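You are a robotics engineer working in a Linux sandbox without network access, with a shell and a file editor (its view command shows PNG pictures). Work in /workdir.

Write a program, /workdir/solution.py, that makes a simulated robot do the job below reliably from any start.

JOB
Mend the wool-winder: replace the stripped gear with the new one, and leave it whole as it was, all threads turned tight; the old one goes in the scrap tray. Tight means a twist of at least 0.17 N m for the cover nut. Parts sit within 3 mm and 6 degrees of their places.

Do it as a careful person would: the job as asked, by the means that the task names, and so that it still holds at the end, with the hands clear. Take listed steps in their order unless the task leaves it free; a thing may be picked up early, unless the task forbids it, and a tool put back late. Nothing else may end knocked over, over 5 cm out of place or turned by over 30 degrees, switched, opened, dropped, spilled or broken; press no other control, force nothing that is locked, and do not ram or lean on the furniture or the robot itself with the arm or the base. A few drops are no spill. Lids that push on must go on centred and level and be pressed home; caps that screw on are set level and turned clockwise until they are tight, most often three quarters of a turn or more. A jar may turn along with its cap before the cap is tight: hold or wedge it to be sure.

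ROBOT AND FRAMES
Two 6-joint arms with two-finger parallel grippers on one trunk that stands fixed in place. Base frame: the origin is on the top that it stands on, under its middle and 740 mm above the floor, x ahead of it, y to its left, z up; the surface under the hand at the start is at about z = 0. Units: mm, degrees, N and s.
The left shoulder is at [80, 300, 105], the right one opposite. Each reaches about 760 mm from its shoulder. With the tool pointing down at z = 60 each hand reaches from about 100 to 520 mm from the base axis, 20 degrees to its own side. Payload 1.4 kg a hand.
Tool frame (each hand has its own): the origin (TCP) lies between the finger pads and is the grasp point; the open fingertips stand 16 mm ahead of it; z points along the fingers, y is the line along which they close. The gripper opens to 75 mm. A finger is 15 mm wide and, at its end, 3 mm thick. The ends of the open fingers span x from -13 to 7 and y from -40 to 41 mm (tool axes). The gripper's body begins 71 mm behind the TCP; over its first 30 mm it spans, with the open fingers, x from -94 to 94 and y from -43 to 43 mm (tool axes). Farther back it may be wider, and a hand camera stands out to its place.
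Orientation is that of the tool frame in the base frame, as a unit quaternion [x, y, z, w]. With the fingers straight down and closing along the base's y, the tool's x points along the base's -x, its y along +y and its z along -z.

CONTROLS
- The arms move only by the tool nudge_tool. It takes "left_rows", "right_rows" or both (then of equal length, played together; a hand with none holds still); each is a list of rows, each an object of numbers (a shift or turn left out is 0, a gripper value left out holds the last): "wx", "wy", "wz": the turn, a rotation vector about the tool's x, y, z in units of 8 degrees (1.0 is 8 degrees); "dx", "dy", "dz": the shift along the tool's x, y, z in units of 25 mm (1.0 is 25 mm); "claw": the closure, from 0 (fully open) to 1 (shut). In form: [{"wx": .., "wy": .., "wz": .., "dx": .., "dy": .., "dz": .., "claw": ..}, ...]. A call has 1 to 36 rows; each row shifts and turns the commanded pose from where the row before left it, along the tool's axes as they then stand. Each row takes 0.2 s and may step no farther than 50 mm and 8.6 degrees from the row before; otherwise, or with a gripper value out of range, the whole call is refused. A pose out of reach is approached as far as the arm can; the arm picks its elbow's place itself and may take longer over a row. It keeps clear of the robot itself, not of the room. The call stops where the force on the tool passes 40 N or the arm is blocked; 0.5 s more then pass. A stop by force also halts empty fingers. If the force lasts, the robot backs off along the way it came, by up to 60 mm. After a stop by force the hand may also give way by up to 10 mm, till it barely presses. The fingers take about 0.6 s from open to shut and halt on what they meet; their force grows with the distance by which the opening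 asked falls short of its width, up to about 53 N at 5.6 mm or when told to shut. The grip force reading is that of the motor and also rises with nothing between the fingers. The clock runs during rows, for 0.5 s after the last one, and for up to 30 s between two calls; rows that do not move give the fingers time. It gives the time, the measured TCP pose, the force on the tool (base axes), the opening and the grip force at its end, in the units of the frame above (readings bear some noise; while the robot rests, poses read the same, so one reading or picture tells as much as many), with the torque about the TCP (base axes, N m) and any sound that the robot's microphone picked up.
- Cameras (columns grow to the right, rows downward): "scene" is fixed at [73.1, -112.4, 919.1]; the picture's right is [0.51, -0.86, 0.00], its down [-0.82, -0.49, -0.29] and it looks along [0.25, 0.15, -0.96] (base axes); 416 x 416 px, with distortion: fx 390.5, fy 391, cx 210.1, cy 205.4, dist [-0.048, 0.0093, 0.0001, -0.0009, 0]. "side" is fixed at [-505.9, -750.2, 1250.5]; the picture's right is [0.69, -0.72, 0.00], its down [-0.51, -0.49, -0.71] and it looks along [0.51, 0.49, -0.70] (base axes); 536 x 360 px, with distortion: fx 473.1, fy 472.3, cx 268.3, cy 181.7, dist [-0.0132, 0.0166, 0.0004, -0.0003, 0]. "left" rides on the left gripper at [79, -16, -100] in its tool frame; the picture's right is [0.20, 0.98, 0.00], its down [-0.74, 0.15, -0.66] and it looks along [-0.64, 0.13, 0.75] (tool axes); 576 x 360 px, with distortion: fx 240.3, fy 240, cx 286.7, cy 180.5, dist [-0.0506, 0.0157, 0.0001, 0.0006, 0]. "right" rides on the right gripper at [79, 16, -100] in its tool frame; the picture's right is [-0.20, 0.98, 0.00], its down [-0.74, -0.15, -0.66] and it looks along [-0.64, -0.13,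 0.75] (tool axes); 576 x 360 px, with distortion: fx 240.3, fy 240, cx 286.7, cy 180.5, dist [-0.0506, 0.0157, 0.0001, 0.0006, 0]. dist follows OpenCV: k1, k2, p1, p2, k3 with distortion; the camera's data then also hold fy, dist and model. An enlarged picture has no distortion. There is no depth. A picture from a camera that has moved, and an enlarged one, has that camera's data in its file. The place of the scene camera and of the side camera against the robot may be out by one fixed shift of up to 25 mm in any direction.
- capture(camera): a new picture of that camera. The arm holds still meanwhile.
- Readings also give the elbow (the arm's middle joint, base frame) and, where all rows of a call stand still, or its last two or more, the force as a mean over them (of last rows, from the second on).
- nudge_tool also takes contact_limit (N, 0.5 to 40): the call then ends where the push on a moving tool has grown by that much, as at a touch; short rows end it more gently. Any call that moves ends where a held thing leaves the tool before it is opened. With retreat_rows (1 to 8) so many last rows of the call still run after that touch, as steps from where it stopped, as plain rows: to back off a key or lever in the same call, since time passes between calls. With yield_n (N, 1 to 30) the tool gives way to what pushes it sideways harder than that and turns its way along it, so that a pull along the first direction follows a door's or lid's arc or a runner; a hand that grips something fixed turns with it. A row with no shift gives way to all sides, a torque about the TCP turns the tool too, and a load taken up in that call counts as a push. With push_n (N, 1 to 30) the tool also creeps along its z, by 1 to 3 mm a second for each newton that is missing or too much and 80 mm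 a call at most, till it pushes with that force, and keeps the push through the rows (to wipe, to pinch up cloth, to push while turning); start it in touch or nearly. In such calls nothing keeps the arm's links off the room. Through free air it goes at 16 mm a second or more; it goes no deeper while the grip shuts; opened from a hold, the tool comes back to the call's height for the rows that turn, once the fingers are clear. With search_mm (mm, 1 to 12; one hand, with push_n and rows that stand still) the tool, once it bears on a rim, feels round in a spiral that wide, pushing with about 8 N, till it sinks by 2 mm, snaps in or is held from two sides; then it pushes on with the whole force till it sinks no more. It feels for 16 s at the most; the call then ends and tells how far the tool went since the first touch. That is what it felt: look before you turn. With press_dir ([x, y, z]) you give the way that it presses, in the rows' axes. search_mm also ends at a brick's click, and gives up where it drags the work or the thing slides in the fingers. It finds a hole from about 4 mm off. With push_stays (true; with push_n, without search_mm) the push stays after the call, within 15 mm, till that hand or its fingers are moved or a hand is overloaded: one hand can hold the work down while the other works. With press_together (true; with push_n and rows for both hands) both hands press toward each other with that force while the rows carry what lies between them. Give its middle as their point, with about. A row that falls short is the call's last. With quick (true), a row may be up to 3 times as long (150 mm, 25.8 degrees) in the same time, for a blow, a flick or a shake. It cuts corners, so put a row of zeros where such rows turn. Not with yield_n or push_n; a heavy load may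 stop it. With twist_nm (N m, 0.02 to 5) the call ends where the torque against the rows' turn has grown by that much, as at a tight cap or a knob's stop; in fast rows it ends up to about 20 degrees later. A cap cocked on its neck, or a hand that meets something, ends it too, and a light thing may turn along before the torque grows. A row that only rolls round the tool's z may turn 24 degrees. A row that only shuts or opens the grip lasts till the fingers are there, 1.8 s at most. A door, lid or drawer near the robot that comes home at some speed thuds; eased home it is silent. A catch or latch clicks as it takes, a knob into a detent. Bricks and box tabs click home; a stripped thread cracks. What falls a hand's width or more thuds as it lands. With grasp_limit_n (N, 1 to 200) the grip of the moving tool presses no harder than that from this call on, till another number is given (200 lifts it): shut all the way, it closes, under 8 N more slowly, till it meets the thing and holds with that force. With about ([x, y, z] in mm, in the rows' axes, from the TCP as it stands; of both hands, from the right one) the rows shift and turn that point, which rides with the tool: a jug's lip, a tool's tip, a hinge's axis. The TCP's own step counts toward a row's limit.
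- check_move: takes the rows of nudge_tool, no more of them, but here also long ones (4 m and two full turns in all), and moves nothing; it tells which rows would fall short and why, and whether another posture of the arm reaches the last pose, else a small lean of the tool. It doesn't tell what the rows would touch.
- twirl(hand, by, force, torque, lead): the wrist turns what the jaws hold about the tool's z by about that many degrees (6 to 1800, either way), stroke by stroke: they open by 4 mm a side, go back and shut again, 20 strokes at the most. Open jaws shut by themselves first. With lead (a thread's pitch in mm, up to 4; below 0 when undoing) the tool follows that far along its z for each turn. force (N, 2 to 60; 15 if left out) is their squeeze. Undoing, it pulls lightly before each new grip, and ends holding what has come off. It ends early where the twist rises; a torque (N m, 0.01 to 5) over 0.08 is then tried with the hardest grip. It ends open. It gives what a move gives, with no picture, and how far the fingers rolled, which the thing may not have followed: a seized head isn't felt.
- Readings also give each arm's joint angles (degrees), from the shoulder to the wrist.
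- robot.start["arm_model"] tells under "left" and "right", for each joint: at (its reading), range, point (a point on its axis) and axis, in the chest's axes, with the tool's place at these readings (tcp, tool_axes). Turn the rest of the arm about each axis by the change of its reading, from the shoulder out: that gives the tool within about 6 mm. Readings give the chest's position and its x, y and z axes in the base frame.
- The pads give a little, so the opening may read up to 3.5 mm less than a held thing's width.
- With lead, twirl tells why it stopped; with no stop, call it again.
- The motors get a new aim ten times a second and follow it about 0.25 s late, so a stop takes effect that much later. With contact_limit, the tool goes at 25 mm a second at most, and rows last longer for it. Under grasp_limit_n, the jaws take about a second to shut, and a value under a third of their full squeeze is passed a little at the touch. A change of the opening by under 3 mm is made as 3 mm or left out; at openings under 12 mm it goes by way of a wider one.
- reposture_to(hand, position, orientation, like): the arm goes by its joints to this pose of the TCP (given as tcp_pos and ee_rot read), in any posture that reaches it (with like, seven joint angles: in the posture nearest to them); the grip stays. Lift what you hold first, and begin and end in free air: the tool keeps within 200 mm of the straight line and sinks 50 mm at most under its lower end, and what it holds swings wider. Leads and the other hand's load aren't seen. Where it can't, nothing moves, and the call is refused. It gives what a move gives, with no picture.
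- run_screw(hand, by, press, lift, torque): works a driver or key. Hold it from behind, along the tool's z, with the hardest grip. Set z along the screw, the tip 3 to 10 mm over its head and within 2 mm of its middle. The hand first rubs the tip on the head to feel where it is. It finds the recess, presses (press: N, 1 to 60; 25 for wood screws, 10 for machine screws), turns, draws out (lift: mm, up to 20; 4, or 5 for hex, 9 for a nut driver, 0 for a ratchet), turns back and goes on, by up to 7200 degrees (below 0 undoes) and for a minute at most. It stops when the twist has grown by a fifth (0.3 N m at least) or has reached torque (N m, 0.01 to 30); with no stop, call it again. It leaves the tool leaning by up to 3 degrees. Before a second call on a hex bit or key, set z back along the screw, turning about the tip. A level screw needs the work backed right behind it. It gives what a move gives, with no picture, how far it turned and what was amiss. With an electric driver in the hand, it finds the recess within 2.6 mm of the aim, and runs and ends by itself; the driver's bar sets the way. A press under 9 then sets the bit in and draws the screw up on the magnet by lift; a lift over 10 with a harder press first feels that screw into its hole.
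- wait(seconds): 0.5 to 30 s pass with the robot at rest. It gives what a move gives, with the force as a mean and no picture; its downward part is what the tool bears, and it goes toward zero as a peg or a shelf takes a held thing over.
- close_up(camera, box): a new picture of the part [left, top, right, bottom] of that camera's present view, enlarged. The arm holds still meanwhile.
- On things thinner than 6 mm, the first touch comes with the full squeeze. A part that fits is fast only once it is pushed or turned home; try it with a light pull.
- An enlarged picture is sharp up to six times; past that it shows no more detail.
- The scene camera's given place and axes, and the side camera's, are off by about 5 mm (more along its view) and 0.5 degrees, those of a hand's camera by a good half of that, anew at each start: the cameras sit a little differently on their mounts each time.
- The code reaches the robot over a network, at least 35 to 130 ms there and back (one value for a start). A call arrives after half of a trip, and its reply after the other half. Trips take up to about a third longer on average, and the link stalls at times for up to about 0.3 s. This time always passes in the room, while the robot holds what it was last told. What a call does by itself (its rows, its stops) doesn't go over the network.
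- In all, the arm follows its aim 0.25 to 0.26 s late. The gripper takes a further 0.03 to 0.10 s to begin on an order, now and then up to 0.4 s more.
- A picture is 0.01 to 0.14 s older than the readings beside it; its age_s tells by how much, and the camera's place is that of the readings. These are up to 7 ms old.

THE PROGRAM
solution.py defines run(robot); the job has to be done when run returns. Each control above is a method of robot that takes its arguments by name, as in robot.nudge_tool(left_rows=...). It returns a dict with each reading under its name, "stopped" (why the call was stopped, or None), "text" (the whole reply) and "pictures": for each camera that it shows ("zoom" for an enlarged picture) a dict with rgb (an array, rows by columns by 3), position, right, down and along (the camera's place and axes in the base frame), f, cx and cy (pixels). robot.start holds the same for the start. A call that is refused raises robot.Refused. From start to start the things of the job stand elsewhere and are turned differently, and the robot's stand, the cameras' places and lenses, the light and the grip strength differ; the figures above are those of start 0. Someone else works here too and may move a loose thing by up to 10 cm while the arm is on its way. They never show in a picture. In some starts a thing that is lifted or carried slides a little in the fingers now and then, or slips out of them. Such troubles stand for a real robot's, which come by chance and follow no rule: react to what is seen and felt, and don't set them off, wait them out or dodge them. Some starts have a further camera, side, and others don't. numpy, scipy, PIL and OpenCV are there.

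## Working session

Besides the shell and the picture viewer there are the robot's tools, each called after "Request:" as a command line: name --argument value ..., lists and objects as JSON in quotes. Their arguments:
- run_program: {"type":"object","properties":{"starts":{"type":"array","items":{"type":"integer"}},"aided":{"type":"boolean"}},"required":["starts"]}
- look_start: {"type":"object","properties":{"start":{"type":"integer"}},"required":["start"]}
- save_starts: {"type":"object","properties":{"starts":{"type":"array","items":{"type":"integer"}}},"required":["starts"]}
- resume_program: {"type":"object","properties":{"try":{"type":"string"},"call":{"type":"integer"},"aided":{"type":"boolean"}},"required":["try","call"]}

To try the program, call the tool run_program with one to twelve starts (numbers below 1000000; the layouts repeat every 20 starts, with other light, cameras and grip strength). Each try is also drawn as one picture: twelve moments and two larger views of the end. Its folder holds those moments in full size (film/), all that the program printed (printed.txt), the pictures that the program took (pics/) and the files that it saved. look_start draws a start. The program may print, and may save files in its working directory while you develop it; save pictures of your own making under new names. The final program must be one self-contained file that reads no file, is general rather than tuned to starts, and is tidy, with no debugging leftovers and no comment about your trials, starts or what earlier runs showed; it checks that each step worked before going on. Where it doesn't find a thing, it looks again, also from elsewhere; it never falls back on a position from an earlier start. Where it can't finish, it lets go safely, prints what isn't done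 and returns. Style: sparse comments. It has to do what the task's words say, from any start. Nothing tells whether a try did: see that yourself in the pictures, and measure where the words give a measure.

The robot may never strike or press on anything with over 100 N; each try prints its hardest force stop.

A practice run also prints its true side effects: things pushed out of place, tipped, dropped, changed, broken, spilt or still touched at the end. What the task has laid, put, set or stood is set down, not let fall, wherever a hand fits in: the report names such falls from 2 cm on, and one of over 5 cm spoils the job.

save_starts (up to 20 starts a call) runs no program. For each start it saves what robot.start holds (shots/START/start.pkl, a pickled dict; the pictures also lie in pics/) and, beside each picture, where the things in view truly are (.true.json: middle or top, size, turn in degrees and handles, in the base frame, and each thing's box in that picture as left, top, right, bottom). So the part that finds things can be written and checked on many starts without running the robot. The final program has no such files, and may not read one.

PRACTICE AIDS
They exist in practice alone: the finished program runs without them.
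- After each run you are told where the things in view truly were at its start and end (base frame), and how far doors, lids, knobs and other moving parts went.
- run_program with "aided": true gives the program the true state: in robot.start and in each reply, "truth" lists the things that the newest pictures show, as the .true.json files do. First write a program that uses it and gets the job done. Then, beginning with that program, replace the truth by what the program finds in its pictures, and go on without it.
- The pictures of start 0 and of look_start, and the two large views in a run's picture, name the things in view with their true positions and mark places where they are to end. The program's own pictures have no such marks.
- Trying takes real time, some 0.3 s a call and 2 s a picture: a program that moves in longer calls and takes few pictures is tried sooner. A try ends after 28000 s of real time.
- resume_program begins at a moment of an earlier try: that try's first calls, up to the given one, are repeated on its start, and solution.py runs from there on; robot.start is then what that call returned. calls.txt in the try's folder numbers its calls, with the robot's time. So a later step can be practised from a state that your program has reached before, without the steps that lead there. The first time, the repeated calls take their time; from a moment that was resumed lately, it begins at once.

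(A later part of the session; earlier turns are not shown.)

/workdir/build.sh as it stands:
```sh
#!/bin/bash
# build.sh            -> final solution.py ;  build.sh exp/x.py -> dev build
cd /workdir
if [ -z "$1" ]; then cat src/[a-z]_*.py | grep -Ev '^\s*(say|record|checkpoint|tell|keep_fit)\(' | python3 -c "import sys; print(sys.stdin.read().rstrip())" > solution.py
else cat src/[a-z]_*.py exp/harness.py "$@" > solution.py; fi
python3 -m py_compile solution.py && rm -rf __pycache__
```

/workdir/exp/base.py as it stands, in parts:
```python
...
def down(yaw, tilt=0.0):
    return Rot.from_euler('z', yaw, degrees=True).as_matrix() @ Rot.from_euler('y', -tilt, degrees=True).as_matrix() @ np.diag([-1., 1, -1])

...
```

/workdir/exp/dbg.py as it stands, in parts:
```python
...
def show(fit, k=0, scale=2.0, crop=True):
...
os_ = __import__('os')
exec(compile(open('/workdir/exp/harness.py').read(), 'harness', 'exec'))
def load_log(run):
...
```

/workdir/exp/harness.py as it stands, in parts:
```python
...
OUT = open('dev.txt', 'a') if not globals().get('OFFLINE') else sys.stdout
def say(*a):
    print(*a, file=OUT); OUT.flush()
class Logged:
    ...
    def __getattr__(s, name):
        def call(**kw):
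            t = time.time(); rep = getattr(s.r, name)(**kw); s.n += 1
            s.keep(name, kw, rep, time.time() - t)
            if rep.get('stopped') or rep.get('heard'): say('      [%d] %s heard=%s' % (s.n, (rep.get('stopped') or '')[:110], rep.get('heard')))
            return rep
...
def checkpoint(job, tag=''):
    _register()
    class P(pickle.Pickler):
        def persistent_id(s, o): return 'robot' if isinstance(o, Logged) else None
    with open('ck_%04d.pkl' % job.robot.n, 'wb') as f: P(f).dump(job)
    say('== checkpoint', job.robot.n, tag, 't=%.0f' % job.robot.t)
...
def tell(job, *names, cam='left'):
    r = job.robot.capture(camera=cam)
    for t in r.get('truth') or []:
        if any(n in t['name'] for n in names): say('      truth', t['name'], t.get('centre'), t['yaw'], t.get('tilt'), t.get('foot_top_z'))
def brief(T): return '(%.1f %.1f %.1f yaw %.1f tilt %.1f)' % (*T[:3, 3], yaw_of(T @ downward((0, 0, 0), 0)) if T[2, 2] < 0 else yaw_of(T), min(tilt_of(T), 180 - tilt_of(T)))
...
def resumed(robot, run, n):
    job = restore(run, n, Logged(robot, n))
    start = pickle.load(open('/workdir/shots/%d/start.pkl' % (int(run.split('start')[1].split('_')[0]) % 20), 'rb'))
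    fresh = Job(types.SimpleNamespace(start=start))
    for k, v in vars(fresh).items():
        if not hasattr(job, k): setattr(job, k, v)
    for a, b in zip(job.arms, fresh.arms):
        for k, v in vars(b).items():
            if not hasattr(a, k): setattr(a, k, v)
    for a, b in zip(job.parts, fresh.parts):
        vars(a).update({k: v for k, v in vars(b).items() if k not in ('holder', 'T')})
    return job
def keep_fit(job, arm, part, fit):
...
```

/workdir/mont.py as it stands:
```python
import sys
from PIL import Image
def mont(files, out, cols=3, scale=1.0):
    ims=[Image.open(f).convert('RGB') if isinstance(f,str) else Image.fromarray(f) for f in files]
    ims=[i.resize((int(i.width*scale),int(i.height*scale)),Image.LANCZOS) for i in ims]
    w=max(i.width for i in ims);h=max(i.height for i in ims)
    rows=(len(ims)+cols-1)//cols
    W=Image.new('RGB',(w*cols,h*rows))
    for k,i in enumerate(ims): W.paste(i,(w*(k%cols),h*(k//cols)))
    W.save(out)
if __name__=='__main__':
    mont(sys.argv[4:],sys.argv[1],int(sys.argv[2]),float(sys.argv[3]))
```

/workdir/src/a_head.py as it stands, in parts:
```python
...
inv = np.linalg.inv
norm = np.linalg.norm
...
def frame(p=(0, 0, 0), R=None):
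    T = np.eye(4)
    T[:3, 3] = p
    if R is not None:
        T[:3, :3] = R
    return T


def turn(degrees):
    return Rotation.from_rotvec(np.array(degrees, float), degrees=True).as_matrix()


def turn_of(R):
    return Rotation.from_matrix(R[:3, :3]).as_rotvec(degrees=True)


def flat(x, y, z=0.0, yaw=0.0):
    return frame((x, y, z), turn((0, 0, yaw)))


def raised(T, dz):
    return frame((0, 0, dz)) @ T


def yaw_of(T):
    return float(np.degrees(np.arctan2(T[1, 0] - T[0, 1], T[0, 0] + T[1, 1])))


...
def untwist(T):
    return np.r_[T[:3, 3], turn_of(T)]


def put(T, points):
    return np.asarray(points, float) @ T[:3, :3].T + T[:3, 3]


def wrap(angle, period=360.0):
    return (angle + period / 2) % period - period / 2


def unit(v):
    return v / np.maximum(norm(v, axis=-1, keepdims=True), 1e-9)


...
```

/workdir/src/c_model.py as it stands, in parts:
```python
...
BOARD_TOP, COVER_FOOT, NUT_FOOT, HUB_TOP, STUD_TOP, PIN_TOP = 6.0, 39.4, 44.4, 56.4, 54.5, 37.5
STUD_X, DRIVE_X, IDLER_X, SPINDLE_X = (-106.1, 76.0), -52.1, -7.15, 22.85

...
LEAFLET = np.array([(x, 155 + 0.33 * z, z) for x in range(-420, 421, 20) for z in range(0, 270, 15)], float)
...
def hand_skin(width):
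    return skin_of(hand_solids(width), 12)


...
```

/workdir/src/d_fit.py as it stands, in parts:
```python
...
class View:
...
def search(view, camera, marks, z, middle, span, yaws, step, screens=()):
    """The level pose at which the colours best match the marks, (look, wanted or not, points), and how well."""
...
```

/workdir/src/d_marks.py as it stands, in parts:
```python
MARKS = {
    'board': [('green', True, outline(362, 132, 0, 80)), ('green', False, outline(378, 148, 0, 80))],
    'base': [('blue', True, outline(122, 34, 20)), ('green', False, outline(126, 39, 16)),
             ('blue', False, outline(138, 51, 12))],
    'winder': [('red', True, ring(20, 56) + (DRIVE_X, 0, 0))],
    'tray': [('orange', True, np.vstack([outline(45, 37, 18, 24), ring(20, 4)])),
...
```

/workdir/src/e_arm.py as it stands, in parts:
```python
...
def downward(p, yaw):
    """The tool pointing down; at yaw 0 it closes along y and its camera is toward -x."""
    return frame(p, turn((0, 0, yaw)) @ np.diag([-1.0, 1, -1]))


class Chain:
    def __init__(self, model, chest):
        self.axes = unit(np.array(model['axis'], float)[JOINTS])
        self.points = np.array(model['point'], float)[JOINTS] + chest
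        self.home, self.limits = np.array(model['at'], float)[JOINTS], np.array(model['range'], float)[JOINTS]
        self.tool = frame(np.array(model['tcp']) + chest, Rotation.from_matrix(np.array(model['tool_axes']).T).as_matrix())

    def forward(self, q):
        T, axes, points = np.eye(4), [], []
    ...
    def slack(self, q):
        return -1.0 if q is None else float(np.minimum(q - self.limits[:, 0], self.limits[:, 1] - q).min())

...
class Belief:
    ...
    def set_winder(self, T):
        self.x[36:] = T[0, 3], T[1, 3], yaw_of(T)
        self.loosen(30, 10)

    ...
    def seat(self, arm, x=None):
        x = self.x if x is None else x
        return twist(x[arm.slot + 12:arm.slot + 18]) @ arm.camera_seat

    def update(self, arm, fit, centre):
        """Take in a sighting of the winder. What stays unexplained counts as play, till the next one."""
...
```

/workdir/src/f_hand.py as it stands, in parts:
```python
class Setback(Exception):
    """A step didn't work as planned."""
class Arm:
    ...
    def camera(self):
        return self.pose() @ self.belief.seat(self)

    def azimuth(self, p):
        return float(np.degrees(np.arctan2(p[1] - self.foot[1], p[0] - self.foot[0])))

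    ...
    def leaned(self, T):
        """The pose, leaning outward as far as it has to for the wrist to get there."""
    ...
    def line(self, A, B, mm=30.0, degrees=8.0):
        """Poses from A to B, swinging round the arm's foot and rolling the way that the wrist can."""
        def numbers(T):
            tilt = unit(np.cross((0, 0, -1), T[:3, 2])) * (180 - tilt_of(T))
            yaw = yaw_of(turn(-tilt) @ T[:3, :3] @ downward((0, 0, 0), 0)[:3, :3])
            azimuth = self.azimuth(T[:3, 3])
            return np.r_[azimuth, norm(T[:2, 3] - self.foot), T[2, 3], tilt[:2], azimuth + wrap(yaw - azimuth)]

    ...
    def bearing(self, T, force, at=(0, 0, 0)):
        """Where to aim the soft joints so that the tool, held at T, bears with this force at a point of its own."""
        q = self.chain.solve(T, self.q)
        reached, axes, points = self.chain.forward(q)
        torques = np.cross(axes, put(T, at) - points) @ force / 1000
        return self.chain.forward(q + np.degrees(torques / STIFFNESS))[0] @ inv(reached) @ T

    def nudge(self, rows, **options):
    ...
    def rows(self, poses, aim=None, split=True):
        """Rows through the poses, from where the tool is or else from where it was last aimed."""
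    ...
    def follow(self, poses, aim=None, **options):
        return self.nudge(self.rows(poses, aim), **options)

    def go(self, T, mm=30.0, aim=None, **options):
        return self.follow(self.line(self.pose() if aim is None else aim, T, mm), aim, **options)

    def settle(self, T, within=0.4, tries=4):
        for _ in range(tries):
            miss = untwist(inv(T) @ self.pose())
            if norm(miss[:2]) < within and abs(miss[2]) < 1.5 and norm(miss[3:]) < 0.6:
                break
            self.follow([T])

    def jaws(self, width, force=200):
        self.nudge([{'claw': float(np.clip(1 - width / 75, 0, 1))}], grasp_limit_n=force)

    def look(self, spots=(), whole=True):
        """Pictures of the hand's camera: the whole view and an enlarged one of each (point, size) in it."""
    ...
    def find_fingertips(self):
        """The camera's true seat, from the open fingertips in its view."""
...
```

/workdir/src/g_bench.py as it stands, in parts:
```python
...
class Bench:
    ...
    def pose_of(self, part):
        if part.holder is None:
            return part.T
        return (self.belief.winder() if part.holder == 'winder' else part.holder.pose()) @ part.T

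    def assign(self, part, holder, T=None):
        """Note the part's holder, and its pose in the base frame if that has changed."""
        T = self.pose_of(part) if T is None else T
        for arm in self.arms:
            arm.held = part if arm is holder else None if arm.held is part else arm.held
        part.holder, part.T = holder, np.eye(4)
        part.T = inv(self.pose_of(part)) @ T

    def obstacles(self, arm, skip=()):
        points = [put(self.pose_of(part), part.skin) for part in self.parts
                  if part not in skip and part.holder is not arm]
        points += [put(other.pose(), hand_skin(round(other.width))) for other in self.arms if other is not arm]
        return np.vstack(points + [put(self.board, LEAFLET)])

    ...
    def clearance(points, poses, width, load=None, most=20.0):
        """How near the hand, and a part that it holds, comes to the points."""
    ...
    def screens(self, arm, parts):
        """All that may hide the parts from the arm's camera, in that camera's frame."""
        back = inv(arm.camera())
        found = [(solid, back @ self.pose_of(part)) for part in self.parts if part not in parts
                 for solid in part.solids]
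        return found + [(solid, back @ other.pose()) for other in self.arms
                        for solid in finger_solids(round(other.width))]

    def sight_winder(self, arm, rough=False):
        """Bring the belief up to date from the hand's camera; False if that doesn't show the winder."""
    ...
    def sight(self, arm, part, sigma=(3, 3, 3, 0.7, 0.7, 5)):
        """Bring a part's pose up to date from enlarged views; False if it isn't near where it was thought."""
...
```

```bash
cd /workdir && python3 - <<'E'
p='src/f_hand.py'; s=open(p).read()
s=s.replace('''    def settle(self, T, within=0.4, tries=4):''','''    def bear(self, T, force, aim, at=(0, 0, 0)):
        """Pull up, or with a force below 0 push down, keeping the pose T; gives the new aim."""
        goal = self.bearing(T, np.array([0.0, 0, force]), at)
        self.go(goal, 1.5, aim)
        say('   bear', self.name, force, (self.pose() - T)[:3, 3], turn_of(self.pose() @ inv(T)), self.force, self.width)
        return goal

    def lower(self, T, beyond):
        """Go down toward a pose, or that far beyond it, till something is met; gives the height over it."""
        height = np.inf
        for _ in range(4):
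            met = not self.go(raised(T, -beyond), 1.2, contact_limit=5)
            height, before = (self.pose() - T)[2, 3], height
            say('   lower', (self.pose() - T)[:3, 3], turn_of(self.pose() @ inv(T)), self.force, met)
            if not met or height < 1 or before - height < 1:
                break
        return height

    def settle(self, T, within=0.4, tries=4):''')
open(p,'w').write(s)
E
cat > src/h_handling.py <<'E'
# ---------------------------------------------------------------- handling

class Handling(Bench):
    """Ways, grasps and free places, and taking up and setting down."""

    def travel(self, arm, goal):
        """Go up as little as clears everything, across and down."""
        start, points = arm.pose(), self.obstacles(arm)
        lowest = max(start[2, 3], goal[2, 3], 24 + (arm.held.T[2, 3] if arm.held else 28))
        if norm((goal - start)[:2, 3]) < 15 and norm(turn_of(inv(start) @ goal)) < 10:
            corners = [start, goal]
        else:
            for height in np.arange(lowest, 260, 8):
                over = [arm.leaned(raised(T, height - T[2, 3])) for T in (start, goal)]
                if self.clearance(points, arm.line(*over, 12, 8), arm.width, arm.held) > 7:
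                    break
            else:
                raise Setback('there is no free way')
            corners = [start, *over, goal]
        poses = [T for A, B in zip(corners, corners[1:]) if norm(untwist(inv(A) @ B)) > 0.1 for T in arm.line(A, B)]
        if not arm.follow(poses) or norm((arm.pose() - goal)[:3, 3]) > 12:
            raise Setback('the hand was stopped on its way')

    def rest(self, arm):
        side = np.sign(arm.foot[1])
        self.travel(arm, downward((210, side * 490, 150), side * 50))

    def make_way_for(self, arm):
        other = self.right if arm is self.left else self.left
        if abs(other.pose()[1, 3]) < 470:
            self.rest(other)

    @staticmethod
    def viewpoints(arm, point, back, z, rolls):
        poses = [downward(put(flat(point[0], point[1], z, yaw), (-back, 0, 0)), yaw)
                 for yaw in arm.azimuth(point) + np.array(rolls)]
        return [T for T in map(arm.leaned, poses) if norm(T[:2, 3] - arm.foot) > 110 and arm.slack(T) > 2]

    @staticmethod
    def reaches(arm, T, most=440):
        return 100 < norm(T[:2, 3] - arm.foot) < most

    @staticmethod
    def opening(part):
        return min(75, part.width + 20)

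    @staticmethod
    def standoff(part):
        """How far over its grasp the fingertips are clear of a part."""
        return max(26, part.height + 24 - part.grip)

    def ease(self, arm, T, part, points):
        """How well the open hand gets to a pose and up from it: 1 with room to spare, below 0 not at all."""
        room = self.clearance(points, [raised(T, dz) for dz in (0, 12, 25)], self.opening(part))
        return min(1, (room - 1.5) / 8, (min(arm.slack(T), arm.slack(raised(T, 20))) - 2) / 6)

    def easiest(self, arm, part, options):
        """Of the options, each with the tool's poses that it calls for, those that serve, the best first."""
        points, found = self.obstacles(arm, [part]), []
        for option, poses in options:
            ease = min(self.ease(arm, T, part, points) for T in poses)
            roll = max(abs(wrap(tool_yaw(T) - arm.azimuth(T[:3, 3]))) for T in poses)
            if ease > 0:
                found.append((ease - roll / 1000, option))
        if not found:
            raise Setback(f'the hand has no room at the {part.name}')
        return [option for _, option in sorted(found, key=lambda item: -item[0])]

    def grasps(self, arm, part, places):
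        """The grasps, in the part's frame, that serve at all these poses of it."""
        if part is self.cover:
            grasps = [downward((HANDLE_X, 0, part.grip), yaw) for yaw in (90, 270)]
        else:
            grasps = [downward((0, 0, part.grip), yaw) for yaw in range(0, 360, 10)]
        return self.easiest(arm, part, [(grasp, [T @ grasp for T in places]) for grasp in grasps])

    def free_places(self, part, near, more=()):
        """Poses on the board where the part stands clear of all else, the handiest first."""
        back, taken = inv(self.board), np.ones((75, 190), np.uint8)
        taken[:4] = taken[-4:] = taken[:, :4] = taken[:, -4:] = 0
        inside = cv2.distanceTransform(taken, cv2.DIST_L2, 5) * 4
        taken[:] = 1

        def cells(points):
            index = np.clip(np.round(points[..., 1::-1] / 4 + (37, 94.5)), 0, (74, 189)).astype(int)
            return index[..., 0], index[..., 1]

        others = [(other, self.pose_of(other)) for other in self.parts if other is not part]
        for other, T in others + list(more):
            taken[cells(put(back @ T, other.skin))] = 0
        free = cv2.distanceTransform(taken, cv2.DIST_L2, 5) * 4
        spots = np.array([(x, y, 0) for x in range(-360, 361, 12) for y in range(-132, 133, 12)], float)
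        rim, found = part.skin[part.skin[:, 2] < 3][::3], []
        wanted = {self.cone: 65, self.cover: 25}.get(part, 40)
        for swing in range(-60, 61, 15) if part is self.cover else [0]:
            yaw = yaw_of(back @ self.pose_of(part)) + swing
            under = cells(spots[:, None] + rim @ turn((0, 0, yaw)).T)
            room, edge = free[under].min(1), inside[under].min(1)
            cost = norm(put(self.board, spots)[:, :2] - near, axis=1) + 6 * np.maximum(wanted - room, 0)
            cost += 4 * np.maximum(25 - edge, 0)
            found += [(cost[k], self.board @ flat(*spots[k], yaw)) for k in np.flatnonzero((room > 14) & (edge > 5))]
        return [T for _, T in sorted(found, key=lambda item: item[0])]

    def parking(self, arm, shared=False):
        """A place for what the arm holds; a shared one is in reach of both arms."""
        part, middle, more = arm.held, self.belief.winder()[:2, 3], []
        if self.cover.holder == 'winder':
            more = [(self.cover, T) for T in self.free_places(self.cover, middle)[:1]]
        points = np.vstack([self.obstacles(arm)] + [put(T, other.skin) for other, T in more])
        places = [T for T in self.free_places(part, self.pose_of(part)[:2, 3], more)
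                  if all(170 < norm(T[:2, 3] - user.foot) < 430 for user in (self.arms if shared else [arm]))]
        best = (0, None)
        for rank, T in enumerate(places[:300]):
            if part.period < 360:
                T = T @ flat(0, 0, 0, arm.azimuth(T[:3, 3]) - tool_yaw(T @ inv(part.T)))
            best = max(best, (self.ease(arm, T @ inv(part.T), part, points), T), key=lambda item: item[0])
            if best[0] > 1 - rank / 200:
                break
        if best[1] is None:
            raise Setback(f'there is no room for the {part.name}')
        return best[1]

    def locate(self, arm, part):
        arm.jaws(75)
        for T in self.viewpoints(arm, part.T[:3, 3], 40, 130, (0, 60, -60, 105, -105))[:2]:
            self.travel(arm, T)
            view = arm.look()[0]
            if self.spot(arm, part, view, 16) or self.spot(arm, part, view, 130):
                return
        raise Setback(f'the {part.name} is not to be seen')

    def seize(self, arm, part, grasp, force=40):
        arm.jaws(self.opening(part))
        self.travel(arm, arm.leaned(raised(self.pose_of(part) @ grasp, self.standoff(part))))
        if not (self.sight_winder(arm) if part.holder == 'winder' else self.sight(arm, part)):
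            raise Setback(f'the {part.name} is not where it was')
        T = self.pose_of(part) @ grasp
        self.travel(arm, arm.leaned(raised(T, self.standoff(part) - 5)))
        arm.go(T, 4, contact_limit=8)
        if (arm.pose() - T)[2, 3] > 3:
            raise Setback(f'the hand does not get down to the {part.name}')
        arm.settle(T)
        say('   at grasp', untwist(inv(T) @ arm.pose()), arm.force)
        arm.jaws(0, force)
        say('   gripped', untwist(inv(T) @ arm.pose()), arm.force, arm.width)
        if abs(arm.width - part.width) > 3:
            raise Setback(f'the fingers have missed the {part.name}')
        self.assign(part, arm)
        part.T[1, 3] -= put(part.T, grasp[:3, 3])[1]

    def check_grip(self, arm):
        part = arm.held
        if not self.sight(arm, part, (1.2, 1.2, 1.2, 1, 1, 4)):
            raise Setback(f'the {part.name} has shifted in the fingers')

    def pick_up(self, arm, part, place=None):
        self.make_way_for(arm)
        self.locate(arm, part)
        self.seize(arm, part, self.grasps(arm, part, [part.T] + [place] * (place is not None))[0])
        arm.go(raised(arm.pose(), 16))
        self.check_grip(arm)

    def let_go(self, arm, holder):
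        part = arm.held
        self.assign(part, holder)
        arm.jaws(self.opening(part))
        arm.go(raised(arm.pose(), self.standoff(part)))

    def set_down(self, arm, place):
        part = arm.held
        T = place @ inv(part.T)
        self.travel(arm, raised(T, 9))
        if arm.lower(T, 14) > 7:
            raise Setback(f'something lies under the {part.name}')
        self.let_go(arm, None)
        if not self.sight(arm, part):
            raise Setback(f'the {part.name} does not stand where it was set')
        tell(self, part.name, cam=arm.name)

    def bring(self, part, arm):
        """If a loose part is too far from the arm, the other one fetches it."""
        if not self.reaches(arm, part.T):
            other = self.right if arm is self.left else self.left
            self.pick_up(other, part)
            self.set_down(other, self.parking(other, True))

    def offer(self, arm, seat):
        """Bring the held part square over its peg, by sight; gives the tool's pose for its seat."""
        part = arm.held
        for height in [HUB_TOP + 12] + [part.peg + 2.5] * 4:
            over = raised(seat, height - seat[2, 3])
            goal = arm.leaned(self.belief.winder() @ over @ inv(part.T))
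            self.travel(arm, goal)
            arm.settle(goal, 0.3)
            if not self.sight_winder(arm):
                raise Setback('the winder is not to be seen')
            self.check_grip(arm)
            miss = untwist(inv(self.belief.winder() @ over) @ self.pose_of(part))
            say('   offer', height, miss)
            if height < HUB_TOP + 12 and norm(miss[:2]) + np.radians(abs(miss[5])) * part.half[0] / 2 < 0.7:
                break
        return self.belief.winder() @ seat @ inv(part.T)

    def slip_on(self, arm, seat):
        """Lower the held part onto its peg; gives the tool's pose for its seat."""
        part = arm.held
        T = self.offer(arm, seat)
        entered = part.peg - seat[2, 3] - 1.5
        if arm.lower(T, 2) > entered:
            raise Setback(f'the {part.name} does not go onto its peg')
        return T


E
rm src/h_job.py; cat > src/i_job.py <<'E'
# ---------------------------------------------------------------- the job

class Job(Handling):
    def survey(self):
        view = View(self.robot.capture(camera='scene')['pictures']['scene'])
        self.board, _ = search(view, view.T, MARKS['board'], BOARD_TOP, (300, 0), (100, 200), range(-102, -77, 4), 8)
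        middle = self.board[:2, 3]
        winder, _ = search(view, view.T, MARKS['base'] + MARKS['winder'], 0, middle, (150, 370), range(-180, 180, 10), 12)
        self.tray.T, _ = search(view, view.T, MARKS['tray'], BOARD_TOP, middle, (190, 400), range(-180, 0, 12), 10)
        self.new.T, _ = search(view, view.T, MARKS['new gear'], BOARD_TOP, middle, (170, 400), [0], 5)
        self.belief.set_winder(winder)

    def prepare(self):
        for arm in self.arms:
            self.rest(arm)
            arm.jaws(75)
            if not arm.find_fingertips():
                raise Setback('a camera does not show its fingertips')
        self.survey()
        surveyed = self.belief.winder()
        for arm, x, back, roll in ((self.left, -40, 40, 0), (self.left, -90, 40, 45), (self.left, 40, 40, -45),
                                   (self.right, 60, 110, 0), (self.right, 100, 70, -50)):
            self.make_way_for(arm)
            for T in self.viewpoints(arm, put(self.belief.winder(), (x, 0, 0)), back, 155, [roll]):
                self.travel(arm, T)
                if not self.sight_winder(arm, roll == 0) and roll == 0:
                    raise Setback('the winder is not to be seen')
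        self.rest(self.right)
        shift = frame((self.belief.winder() - surveyed)[:3, 3])
        self.board, self.tray.T, self.new.T = shift @ self.board, shift @ self.tray.T, shift @ self.new.T

    def hold_poses(self, arm, spots, hands):
        """Poses in which the shut hand bears on the winder: (merit, room from the other hand, pose, tip)."""
        points = np.vstack([put(self.pose_of(part), part.skin) for part in self.parts] + [put(self.board, LEAFLET)])
        others, found = np.vstack([put(T, hand_skin(75)) for T in hands]), []
        for (rank, spot), lean, swing, roll in product(enumerate(put(self.belief.winder(), spots)), range(20, 61, 10),
                                                       range(-60, 61, 20), range(-100, 101, 25)):
            R = turn((0, 0, arm.azimuth(spot) + swing)) @ turn((0, -lean, 0)) @ downward(spot, roll - swing)[:3, :3]
            tip = np.r_[np.clip(-30 * R[2, :2], (-4, -2.5), (5, 2.5)), 16]
            T = frame(spot - R @ tip, R)
            room = self.clearance(others, [T, raised(T, 20)], 0, most=50)
            ease = min(1, (room - 5) / 25)
            if ease > 0.2:
                ease = min(ease, (self.clearance(points, [raised(T, 12), raised(T, 30)], 0) - 3) / 5)
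            if ease > 0.2:
                ease = min(ease, (min(arm.slack(T), arm.slack(raised(T, 30))) - 2) / 8)
            if ease > 0.2:
                found.append((ease * (1.2 - lean / 100 - abs(swing) / 1000 - rank / 6), room, T, tip))
        return sorted(found, key=lambda item: -item[0])

    def allowed_together(self, hold, grasp):
        """Whether the robot lets its hands come as near each other as that."""
        closer = frame(4 * unit((grasp - hold)[:3, 3]) - (0, 0, 3)) @ hold
        right = self.right.rows(self.right.line(self.right.pose(), closer, 150, 40), split=False)
        left = self.left.rows([raised(grasp, -2)], split=False)
        still = [{'dz': 0.0}]
        reply = self.robot.check_move(left_rows=still * len(right) + left, right_rows=right + still)
        say('   check', len(right), reply['text'][:300].replace('\n', ' | '))
        return f'row {len(right)}' not in reply['text'] and f'row {len(right) + 1}' not in reply['text']

    def hold_down(self, spots, grasp):
        """The right hand presses the winder to the board; gives its pose and aim."""
        arm, winder, least = self.right, self.belief.winder(), 0
        arm.jaws(0, 20)
        for _, room, T, tip in self.hold_poses(arm, spots, [grasp, raised(grasp, 26)]):
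            if room > least:
                say('   hold', room, brief(T), put(inv(winder) @ T, tip))
                if self.allowed_together(T, grasp):
                    break
                least = min(room + 2, 49)
        else:
            raise Setback('there is no room to hold the winder down')
        for height in (70, 25):
            self.travel(arm, arm.leaned(raised(self.belief.winder() @ inv(winder) @ T, height)))
            self.sight_winder(arm)
        T = self.belief.winder() @ inv(winder) @ T
        arm.go(raised(T, 6))
        arm.settle(raised(T, 6), 0.8)
        if abs(arm.lower(T, 7)) > 5:
            raise Setback('the right hand has missed the winder')
        aim = T = arm.pose()
        for force in (8, 16, 24):
            aim = arm.bear(T, -force, aim, tip)
        return T, aim

    def pull_off(self, part, spots):
        arm, other, seated = self.left, self.right, self.pose_of(part)
        grasps = self.grasps(arm, part, [seated])
        grasp = min(grasps[:len(grasps) * 3 // 4 + 1], key=lambda G: put(G, hand_skin(75))[:, 0].max())
        arm.jaws(self.opening(part))
        self.travel(arm, arm.leaned(raised(seated @ grasp, self.standoff(part))))
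        hold, hold_aim = self.hold_down(spots, seated @ grasp)
        self.seize(arm, part, grasp)
        aim = T = arm.pose()
        for force in range(4, 33, 4):
            aim = arm.bear(T, force, aim)
            if 'pop' in arm.heard or (arm.pose() - T)[2, 3] > 7:
                break
        arm.go(raised(T, 22), 4)
        tell(self, 'base', part.name)
        other.go(raised(hold, 25), aim=hold_aim)
        self.rest(other)
        self.check_grip(arm)
        self.set_down(arm, self.parking(arm))

    def lift_off(self, part, shared=False):
        arm = self.left
        self.seize(arm, part, self.grasps(arm, part, [self.pose_of(part)])[0])
        T = arm.pose()
        if not arm.go(raised(T, part.peg + 6 - part.seat[2, 3]), 2, contact_limit=8):
            raise Setback(f'the {part.name} sticks')
        self.check_grip(arm)
        self.set_down(arm, self.parking(arm, shared))

    def scrap(self, part):
        arm = self.right
        self.pick_up(arm, part)
        for T in self.viewpoints(arm, self.tray.T[:3, 3], -10, 115, (0, 60, -60, 105, -105))[:2]:
            self.travel(arm, T)
            view = arm.look()[0]
            tray, score = search(view, arm.camera(), MARKS['tray'], BOARD_TOP, self.tray.T[:2, 3], (120, 120),
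                                 yaw_of(self.tray.T) + np.arange(-30, 31, 10), 8, self.screens(arm, [self.tray]))
            say('   tray', '%.2f' % score, brief(tray), 'was', brief(self.tray.T))
            if score > 0.3:
                break
        else:
            raise Setback('the scrap tray is not to be seen')
        self.tray.T = tray
        places = [flat(*tray[:2, 3], BOARD_TOP + 4, yaw) for yaw in range(0, 360, 15)]
        self.set_down(arm, self.easiest(arm, part, [(T, [T @ inv(part.T)]) for T in places])[0])

    def check_seat(self, arm, part):
        if not (self.sight_winder(arm) and self.sight(arm, part, (1.5, 1.5, 2, 1, 1, 4))):
            raise Setback(f'the {part.name} is not seen in its seat')
        say('   seat', untwist(inv(part.seat) @ part.T))
        tell(self, 'base', part.name)

    def lay_on(self, part):
        arm = self.left
        self.pick_up(arm, part, self.belief.winder() @ part.seat if part.period == 360 else None)
        seats = [part.seat @ flat(0, 0, 0, yaw) for yaw in range(0, 360, part.period)]
        T = self.slip_on(arm, self.easiest(arm, part, [(S, [self.belief.winder() @ S @ inv(part.T)]) for S in seats])[0])
        self.let_go(arm, 'winder')
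        self.check_seat(arm, part)

    def press_on(self, part):
        arm = self.left
        self.pick_up(arm, part, self.belief.winder() @ part.seat)
        T = self.slip_on(arm, part.seat)
        aim = arm.pose()
        for force in (4, 8, 12, 16, 20, 24, 28):
            aim = arm.bear(raised(T, (arm.pose() - T)[2, 3]), -force, aim)
            say('      z', (arm.pose() - T)[2, 3])
        arm.go(T, 2, aim)
        say('   eased', (arm.pose() - T)[:3, 3], arm.force)
        T = arm.pose()
        arm.go(T, 2, arm.bear(T, 5, T))
        self.let_go(arm, 'winder')
        self.check_seat(arm, part)

    def roll_range(self, arm, nut):
        """The widest span of yaws through which the open hand can roll at a nut."""
        points, best, run = self.obstacles(arm, [nut]), [], []
        p = put(self.belief.winder() @ nut.seat, (0, 0, nut.grip))
        for yaw in arm.azimuth(p) + np.arange(-120, 121, 4):
            pose = downward(p, yaw)
            free = self.clearance(points, [pose], nut.width + 10) > 4 and arm.slack(pose) > 6
            run = run + [yaw] if free else []
            best = max(best, run, key=len)
        return best[0], best[-1]

    @staticmethod
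    def stroke(p, start, end, pitch=0.0, step=8.2):
        yaws = np.linspace(start, end, int(abs(end - start) / step) + 2)[1:]
        return [downward(p + (0, 0, pitch * (yaw - start) / 360), yaw) for yaw in yaws]


E
python3 - <<'E'
p='/workdir/src/e_arm.py'; s=open(p).read()
s=s.replace('''class Chain:''','''def tool_yaw(T):
    return yaw_of(T @ downward((0, 0, 0), 0))


class Chain:''')
open(p,'w').write(s)
p='/workdir/src/f_hand.py'; s=open(p).read()
s=s.replace("yaw = yaw_of(turn(-tilt) @ T[:3, :3] @ downward((0, 0, 0), 0)[:3, :3])","yaw = tool_yaw(frame(R=turn(-tilt)) @ T)")
open(p,'w').write(s)
p='/workdir/src/c_model.py'; s=open(p).read()
s=s.replace("STUD_X, DRIVE_X, IDLER_X, SPINDLE_X = (-106.1, 76.0), -52.1, -7.15, 22.85","STUD_X, DRIVE_X, IDLER_X, SPINDLE_X, HANDLE_X = (-106.1, 76.0), -52.1, -7.15, 22.85, 1.0")
open(p,'w').write(s)
p='/workdir/exp/harness.py'; s=open(p).read()
s=s.replace("    for a, b in zip(job.arms, fresh.arms):","    if not hasattr(job.belief, 'play'): job.belief.play = fresh.belief.play\n    for a, b in zip(job.arms, fresh.arms):")
s=s.replace("        vars(a).update({k: v for k, v in vars(b).items() if k not in ('holder', 'T')})","        vars(a).update({k: v for k, v in vars(b).items() if k not in ('holder', 'T')})\n        if run < '011' and a.holder == 'winder': a.T = a.seat")
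s=s.replace("            if rep.get('stopped') or","            if name == 'nudge_tool' and 'out of reach' in rep['text']: say('      [%d] %s' % (s.n, rep['text'][rep['text'].find('out of reach') - 12:][:200].split(chr(10))[0]))\n            if rep.get('stopped') or")
s+='''
def stage(job, f, *a, tries=3):
    import traceback
    for k in range(tries):
        say('=====', f.__name__, *[getattr(x, 'name', '') for x in a], 'n', job.robot.n, 't %.0f' % job.robot.t, time.strftime('%H:%M:%S'))
        try:
            f(*a); checkpoint(job, f.__name__); return True
        except Setback as e:
            say('SETBACK', e); tell(job, ''); checkpoint(job, 'setback')
            for arm in job.arms:
                if arm.held and arm.width < arm.held.width - 5: job.assign(arm.held, None)
                if arm.held: arm.go(raised(arm.pose(), 20), 3); job.set_down(arm, job.parking(arm))
                else: arm.jaws(min(75, arm.width + 15)); arm.go(raised(arm.pose(), 25), 5)
    raise RuntimeError('gave up')
'''
open(p,'w').write(s)
E
cat > exp/e8.py <<'E'

def screw_test(job, nut, limit):
    arm = job.left
    job.pick_up(arm, nut); low, high = job.roll_range(arm, nut); say('range', low, high)
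    W = job.belief.winder(); seat = nut.seat @ flat(0, 0, 0, high - 4 - tool_yaw(W @ nut.seat @ inv(nut.T)))
    T = job.slip_on(arm, seat); checkpoint(job, 'nut on stud'); tell(job, 'nut')
    p = T[:3, 3].copy(); z0 = p[2]; p[2] = arm.pose()[2, 3]; start = tool_yaw(arm.pose()); total = 0
    aim = arm.bear(downward(p, start), -3, arm.pose()); p[2] = arm.pose()[2, 3]; say('z', p[2] - z0)
    job.assign(nut, 'winder'); F = np.array([0, 0, -3.])
    for k in range(60):
        t = time.time(); push = total < 400
        poses = job.stroke(p, start, low, 1.0, 8.2 if total < 4.7 * 360 else 4)
        aims = [arm.bearing(P, F) for P in poses] if push else poses
        ok = arm.follow(aims, aim, twist_nm=0.12); now = low + wrap(tool_yaw(arm.pose()) - low - 100) + 100
        total += start - now; p[2] -= (start - now) / 360; T = downward(p, now)
        say('stroke', k, 'turns %.2f' % (total / 360), 'z %.1f' % (arm.pose()[2, 3] - z0), (arm.pose() - T)[:3, 3], turn_of(arm.pose() @ inv(T)), arm.force, arm.torque, arm.width, '%.0f s' % (time.time() - t))
        if not ok and now > low + 25:
            checkpoint(job, 'twist stop'); tell(job, 'nut', 'base'); aim = T = arm.pose(); peak = 0
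            for j in range(1, 25):
                last, aim = aim, frame(T[:3, 3], turn((0, 0, -1. * j)) @ T[:3, :3]); arm.follow([aim], last); arm.nudge([{'dz': 0.}] * 2)
                say('   creep', j, 'turned %.2f' % wrap(tool_yaw(T) - tool_yaw(arm.pose())), arm.torque, arm.force, arm.width)
                if abs(arm.torque[2]) > limit or arm.heard: break
            tell(job, 'nut', 'base')
            if abs(arm.torque[2]) > 0.2 or arm.heard: break
        if ok and push: arm.go(T, 2, aims[-1])
        arm.jaws(nut.width + 10)
        arm.follow(job.stroke(p, now, high)); arm.settle(downward(p, high), 0.8, 2)
        if k in (1, 4, 7, 12, 18, 24):
            job.sight_winder(arm); job.sight(arm, nut, (.3, .3, 3, .3, .3, 15)); say('   nut at', brief(nut.T)); tell(job, 'nut')
        arm.jaws(0, 40); start = high; aim = arm.pose()
        if total > 9 * 360: break
    arm.jaws(nut.width + 10); arm.go(raised(arm.pose(), 26)); job.check_seat(arm, nut)

def guide_test(job):
    arm = job.left; W = job.belief.winder; arm.jaws(32)
    for roll in (0, 80, -80):
        job.travel(arm, job.viewpoints(arm, put(W(), (122, 30, 0)), 0, 135, [roll])[0]); checkpoint(job, 'guide'); job.sight_winder(arm); arm.look([(put(W(), (122, 30.5, 88)), 35)], False)
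    az = arm.azimuth(put(W(), (76, 0, 0))); a, b = az - 108, az + 108
    job.travel(arm, downward(put(W(), (76, 0, 44.4 + 30)), a)); job.sight_winder(arm); before = W()
    for grip in (26, 23, 20):
        p = put(W(), (76, 0, 44.4 + grip)); arm.go(downward(p, a), 3); arm.settle(downward(p, a))
        for c in np.linspace(a, b, 10)[1:]:
            ok = arm.follow(job.stroke(p, tool_yaw(arm.pose()), c), twist_nm=0.1)
            say('  roll', grip, 'rel %.0f' % (c - yaw_of(W())), (arm.pose() - downward(p, c))[:3, 3], arm.force, arm.torque)
            if not ok: break
        tell(job, 'base'); a, b = b, a
        if not ok: break
    arm.go(raised(arm.pose(), 30), 5)

def run(robot):
    job = resumed(robot, '009_start0', 507); job.right.jaws(75)
    stage(job, job.lift_off, job.cover)
    stage(job, job.lift_off, job.old, True)
    stage(job, job.scrap, job.old)
    stage(job, job.bring, job.new, job.left)
    stage(job, job.lay_on, job.new)
    stage(job, job.lay_on, job.cover)
    stage(job, guide_test, job)
    stage(job, screw_test, job, job.nuts[0], 0.5, tries=2)
    stage(job, job.press_on, job.wheel)
    stage(job, job.press_on, job.cone)
E
./build.sh exp/e8.py && cat > /tmp/a.py <<'E'
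exec(open('/workdir/exp/dbg.py').read())
job = resumed(types.SimpleNamespace(start={}, Refused=None), '009_start0', 507); os.remove('log.pkl')
for p in job.parts: print(p.name, p.holder, brief(job.pose_of(p)), p.height, p.half, len(p.marks[0][2]))
arm = job.left
for part, shared in ((job.cover, False), (job.old, True)):
    t = time.time(); G = job.grasps(arm, part, [job.pose_of(part)]); print(len(G), brief(job.pose_of(part) @ G[0]))
    job.assign(part, arm); part.T = inv(G[0]); P = job.parking(arm, shared); print(brief(P), time.time() - t); job.assign(part, None, P)
print([brief(T) for T in job.viewpoints(job.right, job.new.T[:3, 3], 40, 130, (0, 60, -60, 105, -105))])
E
python3 /tmp/a.py
```

```text
base winder (335.3 167.6 0.0 yaw -65.9 tilt 0.0) 97.0 [129.8  42.4] 50
cover winder (329.2 181.4 39.4 yaw -65.9 tilt 0.0) 19.0 [106.95  19.9 ] 49
cover nut None (409.0 267.3 6.0 yaw 111.3 tilt 0.0) 18.0 [12.5  11.89] 42
cover nut None (419.2 206.7 6.0 yaw 82.8 tilt 0.0) 18.0 [12.5  11.89] 42
hand wheel None (373.6 352.2 6.0 yaw -65.7 tilt 0.0) 37.6 [27. 27.] 46
cone None (228.7 365.3 6.0 yaw -66.1 tilt 0.0) 76.0 [25. 25.] 49
stripped gear winder (332.4 174.2 20.0 yaw -58.4 tilt 0.0) 18.0 [19.2 19.2] 43
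new gear None (213.2 -157.1 6.0 yaw 0.0 tilt 0.0) 18.0 [19.2 19.2] 43
tray None (365.0 -232.5 6.0 yaw -90.5 tilt 0.0) 22.0 [50.  42.5] 50
1 (329.6 180.5 61.9 yaw 24.1 tilt 0.0)
(262.4 101.3 6.0 yaw -67.2 tilt 0.0) 0.2382974624633789
7 (332.4 174.2 47.2 yaw -68.4 tilt 0.0)
(224.9 -18.2 6.0 yaw -52.6 tilt 0.0) 0.33666253089904785
['(183.9 -184.4 130.0 yaw 43.0 tilt 0.0)', '(222.2 -196.1 130.0 yaw 103.0 tilt 0.0)', '(174.9 -145.4 130.0 yaw -17.0 tilt 0.0)', '(247.1 -178.3 130.0 yaw 148.0 tilt 0.0)', '(194.4 -121.8 130.0 yaw -62.0 tilt 0.0)']
```

Request:
resume_program --try "009_start0" --call 507 --aided true

```text
start 0: the program crashed; ended at 738 s after 40 calls; force stops 0; side effects: none; picture: runs/011_start0/film.png
truly, at the start (base frame, mm): winder base middle [337.0, 159.0, 52.0], turned -67.0 degrees; gear cover middle [331.0, 173.0, 48.0], turned -67.0 degrees; drive gear middle [317.0, 207.0, 38.0], turned -67.0 degrees; new gear middle [222.0, -159.0, 15.0], turned -103.0 degrees; cover nut middle [296.0, 257.0, 53.0], turned -67.0 degrees; cover nut middle [367.0, 89.0, 53.0], turned -67.0 degrees; hand wheel middle [317.0, 207.0, 65.0], turned -67.0 degrees; winding cone middle [346.0, 138.0, 84.0], turned -56.0 degrees; stripped gear middle [334.0, 166.0, 29.0], turned -60.0 degrees; scrap top [373.0, -235.0, 10.0], turned -91.0 degrees; scrap tray middle [373.0, -235.0, 17.0], turned -91.0 degrees; project board middle [317.0, 61.0, 3.0], turned -91.0 degrees; winder leaflet middle [579.0, 29.0, 133.0], turned -91.0 degrees
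truly, at the end (base frame, mm): winder base middle [337.0, 161.0, 52.0], turned -67.0 degrees; gear cover middle [293.0, 125.0, 24.0], turned -67.0 degrees; drive gear middle [317.0, 209.0, 38.0], turned -67.0 degrees; new gear middle [222.0, -159.0, 15.0], turned -103.0 degrees; spindle gear middle [346.0, 140.0, 38.0], turned -56.0 degrees; cover nut middle [413.0, 257.0, 15.0], turned 54.0 degrees; cover nut middle [421.0, 197.0, 15.0], turned -60.0 degrees; hand wheel middle [379.0, 344.0, 25.0], turned -67.0 degrees; winding cone middle [235.0, 361.0, 44.0], turned -56.0 degrees; stripped gear middle [334.0, 167.0, 29.0], turned -59.0 degrees; scrap top [373.0, -235.0, 10.0], turned -91.0 degrees; project board middle [317.0, 61.0, 3.0], turned -91.0 degrees; winder leaflet middle [579.0, 29.0, 133.0], turned -91.0 degrees; scrap tray middle [373.0, -235.0, 17.0], turned -91.0 degrees
Traceback (most recent call last):
  File "solution.py", line 1458, in run
    stage(job, job.lift_off, job.cover)
    ~~~~~^^^^^^^^^^^^^^^^^^^^^^^^^^^^^^
  File "solution.py", line 1406, in stage
    raise RuntimeError('gave up')
RuntimeError: gave up
```

```bash
cd /workdir; R=$(ls -d runs/011*); cat $R/printed.txt | tail; sed 's/stopped in row \([0-9]*\) (\(left\|right\) hand): the force on the tool changed by as much as was asked.*heard/touch \1 heard/' $R/dev.txt | grep -v -e "   winder left" -e "truth" | cut -c1-170 | head -150
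```

```text
  File "<frozen runpy>", line 203, in _run_module_as_main
  File "<frozen runpy>", line 88, in _run_code
  File "solution.py", line 1458, in run
    stage(job, job.lift_off, job.cover)
    ~~~~~^^^^^^^^^^^^^^^^^^^^^^^^^^^^^^
  File "solution.py", line 1406, in stage
    raise RuntimeError('gave up')
RuntimeError: gave up
===== lift_off cover n 508 t 702 05:46:42
   at grasp [ 0.21 -0.01 -0.19  0.15  0.04  0.23] [ 0.2 -0.2  0.6]
   gripped [ 0.36  0.15 -0.    0.15  0.04  0.23] [0.05 0.08 1.03] 9.5
   sight 521 cover 0.83 666 [-1.14  1.54  0.42  0.07  0.05  0.17] (331.5 182.4 61.8 yaw -65.6 tilt 0.2)
      [522] stopped in row 7 (left hand): the held thing left the tool; the commanded pose is now the measured one heard=None
SETBACK the cover has slipped out
== checkpoint 523 setback t=718
===== lift_off cover n 527 t 724 05:47:28
   sight 532 cover 0.19 711 [-3.8   5.01 -0.44  0.14  0.33  0.79] (268.3 110.0 69.6 yaw -65.3 tilt 0.3)
SETBACK the cover is not where it was
== checkpoint 533 setback t=726
      [537] 
===== lift_off cover n 537 t 731 05:47:38
   sight 542 cover 0.19 711 [-4.01  4.9  -0.25 -0.06  0.31  0.79] (268.1 110.2 69.8 yaw -65.3 tilt 0.4)
SETBACK the cover is not where it was
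== checkpoint 543 setback t=733
      [547] 
```

```bash
cd /workdir && grep truth runs/011_start0/dev.txt | head -3; cat > /tmp/a.py <<'E'
exec(open('/workdir/exp/dbg.py').read())
L = load_log('011_start0')
for l in L[8:18]:
    r = l['rep']
    if l['name'] == 'nudge_tool': print(l['n'], len(l['kw'].get('left_rows', [])), r['time_s'], r['left_tcp_pos'], r['left_grip_width'], r['left_grasp_force'], r['text'][:200].split('\n')[0], r.get('heard'))
    for t in r.get('truth') or []:
        if 'cover' in t['name'] and 'nut' not in t['name']: print('    ', t)
print([ (l['n'], l['file'][-13:]) for l in L if 'file' in l])
E
python3 /tmp/a.py; ls runs/011_start0/pics/*left.png
```

```text
      truth winder base [337.0, 161.0, 52.0] -67.0 0 [6.0, 97.0]
      truth gear cover [293.0, 125.0, 24.0] -67.0 30 [6.0, 42.0]
      truth drive gear [317.0, 209.0, 38.0] -67.0 0 [20.0, 56.0]
515 2 708.9 [330.7, 170.4, 83.2] 29.3 0.1 time_s: 708.9 None
     {'name': 'gear cover', 'centre': [331.0, 175.0, 49.0], 'size': [214.0, 40.0, 19.0], 'yaw': -67.0, 'tilt': 0, 'foot_top_z': [39.0, 58.0]}
516 7 711.0 [330.7, 170.3, 62.0] 29.3 0.1 time_s: 711.0 None
     {'name': 'gear cover', 'centre': [331.0, 175.0, 49.0], 'size': [214.0, 40.0, 19.0], 'yaw': -67.0, 'tilt': 0, 'foot_top_z': [39.0, 58.0]}
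517 1 712.4 [330.5, 170.4, 61.8] 9.5 33.9 time_s: 712.4 None
     {'name': 'gear cover', 'centre': [331.0, 174.0, 49.0], 'size': [214.0, 40.0, 19.0], 'yaw': -67.0, 'tilt': 0, 'foot_top_z': [39.0, 58.0]}
518 13 715.7 [332.1, 169.7, 83.8] 9.5 34.1 time_s: 715.7 None
     {'name': 'gear cover', 'centre': [333.0, 174.0, 70.0], 'size': [214.0, 40.0, 19.0], 'yaw': -67.0, 'tilt': 0, 'foot_top_z': [61.0, 80.0]}
     {'name': 'gear cover', 'centre': [333.0, 174.0, 71.0], 'size': [214.0, 40.0, 19.0], 'yaw': -67.0, 'tilt': 0, 'foot_top_z': [61.0, 81.0]}
     {'name': 'gear cover', 'centre': [333.0, 174.0, 71.0], 'size': [214.0, 40.0, 19.0], 'yaw': -67.0, 'tilt': 0, 'foot_top_z': [61.0, 81.0]}
     {'name': 'gear cover', 'centre': [333.0, 175.0, 71.0], 'size': [214.0, 40.0, 19.0], 'yaw': -67.0, 'tilt': 0, 'foot_top_z': [61.0, 81.0]}
522 10 718.3 [263.4, 93.3, 93.4] 0.0 10.9 time_s: 718.3 None
     {'name': 'gear cover', 'centre': [293.0, 125.0, 24.0], 'size': [214.0, 40.0, 19.0], 'yaw': -67.0, 'tilt': 30, 'foot_top_z': [6.0, 42.0]}
     {'name': 'gear cover', 'centre': [293.0, 125.0, 24.0], 'size': [214.0, 40.0, 19.0], 'yaw': -67.0, 'tilt': 30, 'foot_top_z': [6.0, 42.0]}
524 1 719.3 [263.1, 93.5, 93.2] 14.8 0.0 time_s: 719.3 None
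     {'name': 'gear cover', 'centre': [293.0, 125.0, 24.0], 'size': [214.0, 40.0, 19.0], 'yaw': -67.0, 'tilt': 30, 'foot_top_z': [6.0, 42.0]}
[(511, '/563_left.png'), (512, '/564_zoom.png'), (513, '/565_zoom.png'), (514, '/566_zoom.png'), (519, '/571_zoom.png'), (520, '/572_zoom.png'), (521, '/573_zoom.png'), (523, '/575_left.png'), (530, '/582_zoom.png'), (531, '/583_zoom.png'), (532, '/584_zoom.png'), (533, '/585_left.png'), (540, '/592_zoom.png'), (541, '/593_zoom.png'), (542, '/594_zoom.png'), (543, '/595_left.png')]
runs/011_start0/pics/559_left.png
runs/011_start0/pics/563_left.png
runs/011_start0/pics/575_left.png
runs/011_start0/pics/585_left.png
runs/011_start0/pics/595_left.png
```

```bash
cd /workdir && python3 mont.py pics/m.png 3 1.1 runs/011_start0/pics/575_left.png runs/011_start0/pics/585_left.png runs/011_start0/pics/583_zoom.png; sed -n 1,20p runs/011_start0/calls.txt | tail -3; grep -n "^52[0-3] " runs/011_start0/calls.txt
```

```text
18 15.9 s close_up
19 15.9 s close_up
20 16.0 s close_up
520:520 715.8 s close_up
521:521 715.9 s close_up
522:522 718.3 s nudge_tool
523:523 718.3 s capture
```

View /workdir/pics/m.png

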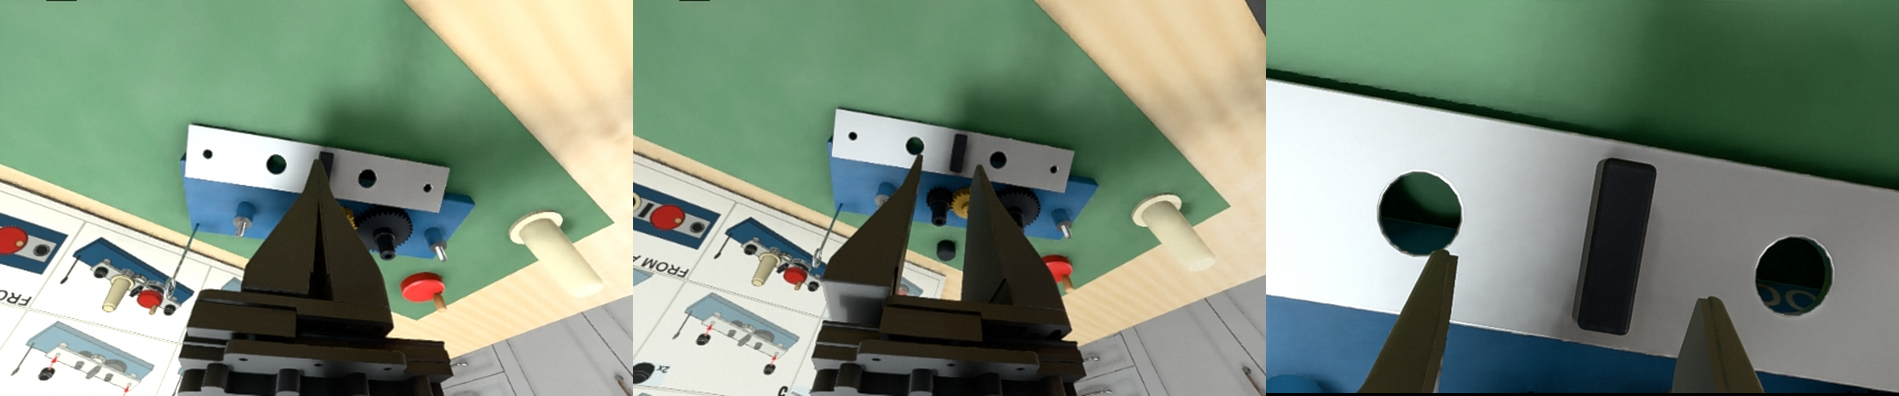

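```bash
cd /workdir
cat > show.sh <<'E'
#!/bin/bash
# show.sh run [grep -v patterns]
R=$(ls -d /workdir/runs/$1* | head -1); tail -n 4 $R/printed.txt
sed 's/stopped in row \([0-9]*\) (\(left\|right\) hand): the force on the tool changed by as much as was asked.*heard/touch \1 heard/; s/ heard=None//; s/  */ /g; s/\[ /[/g' $R/dev.txt | cut -c1-${W:-170}
E
chmod +x show.sh; python3 - <<'E'
p='/workdir/exp/e8.py'; s=open(p).read()
s=s.replace("job.right.jaws(75)\n","job.right.jaws(75); job.left.jaws(60); job.rest(job.left)\n")
open(p,'w').write(s)
E
./build.sh exp/e8.py
```

```text
(no output)
```

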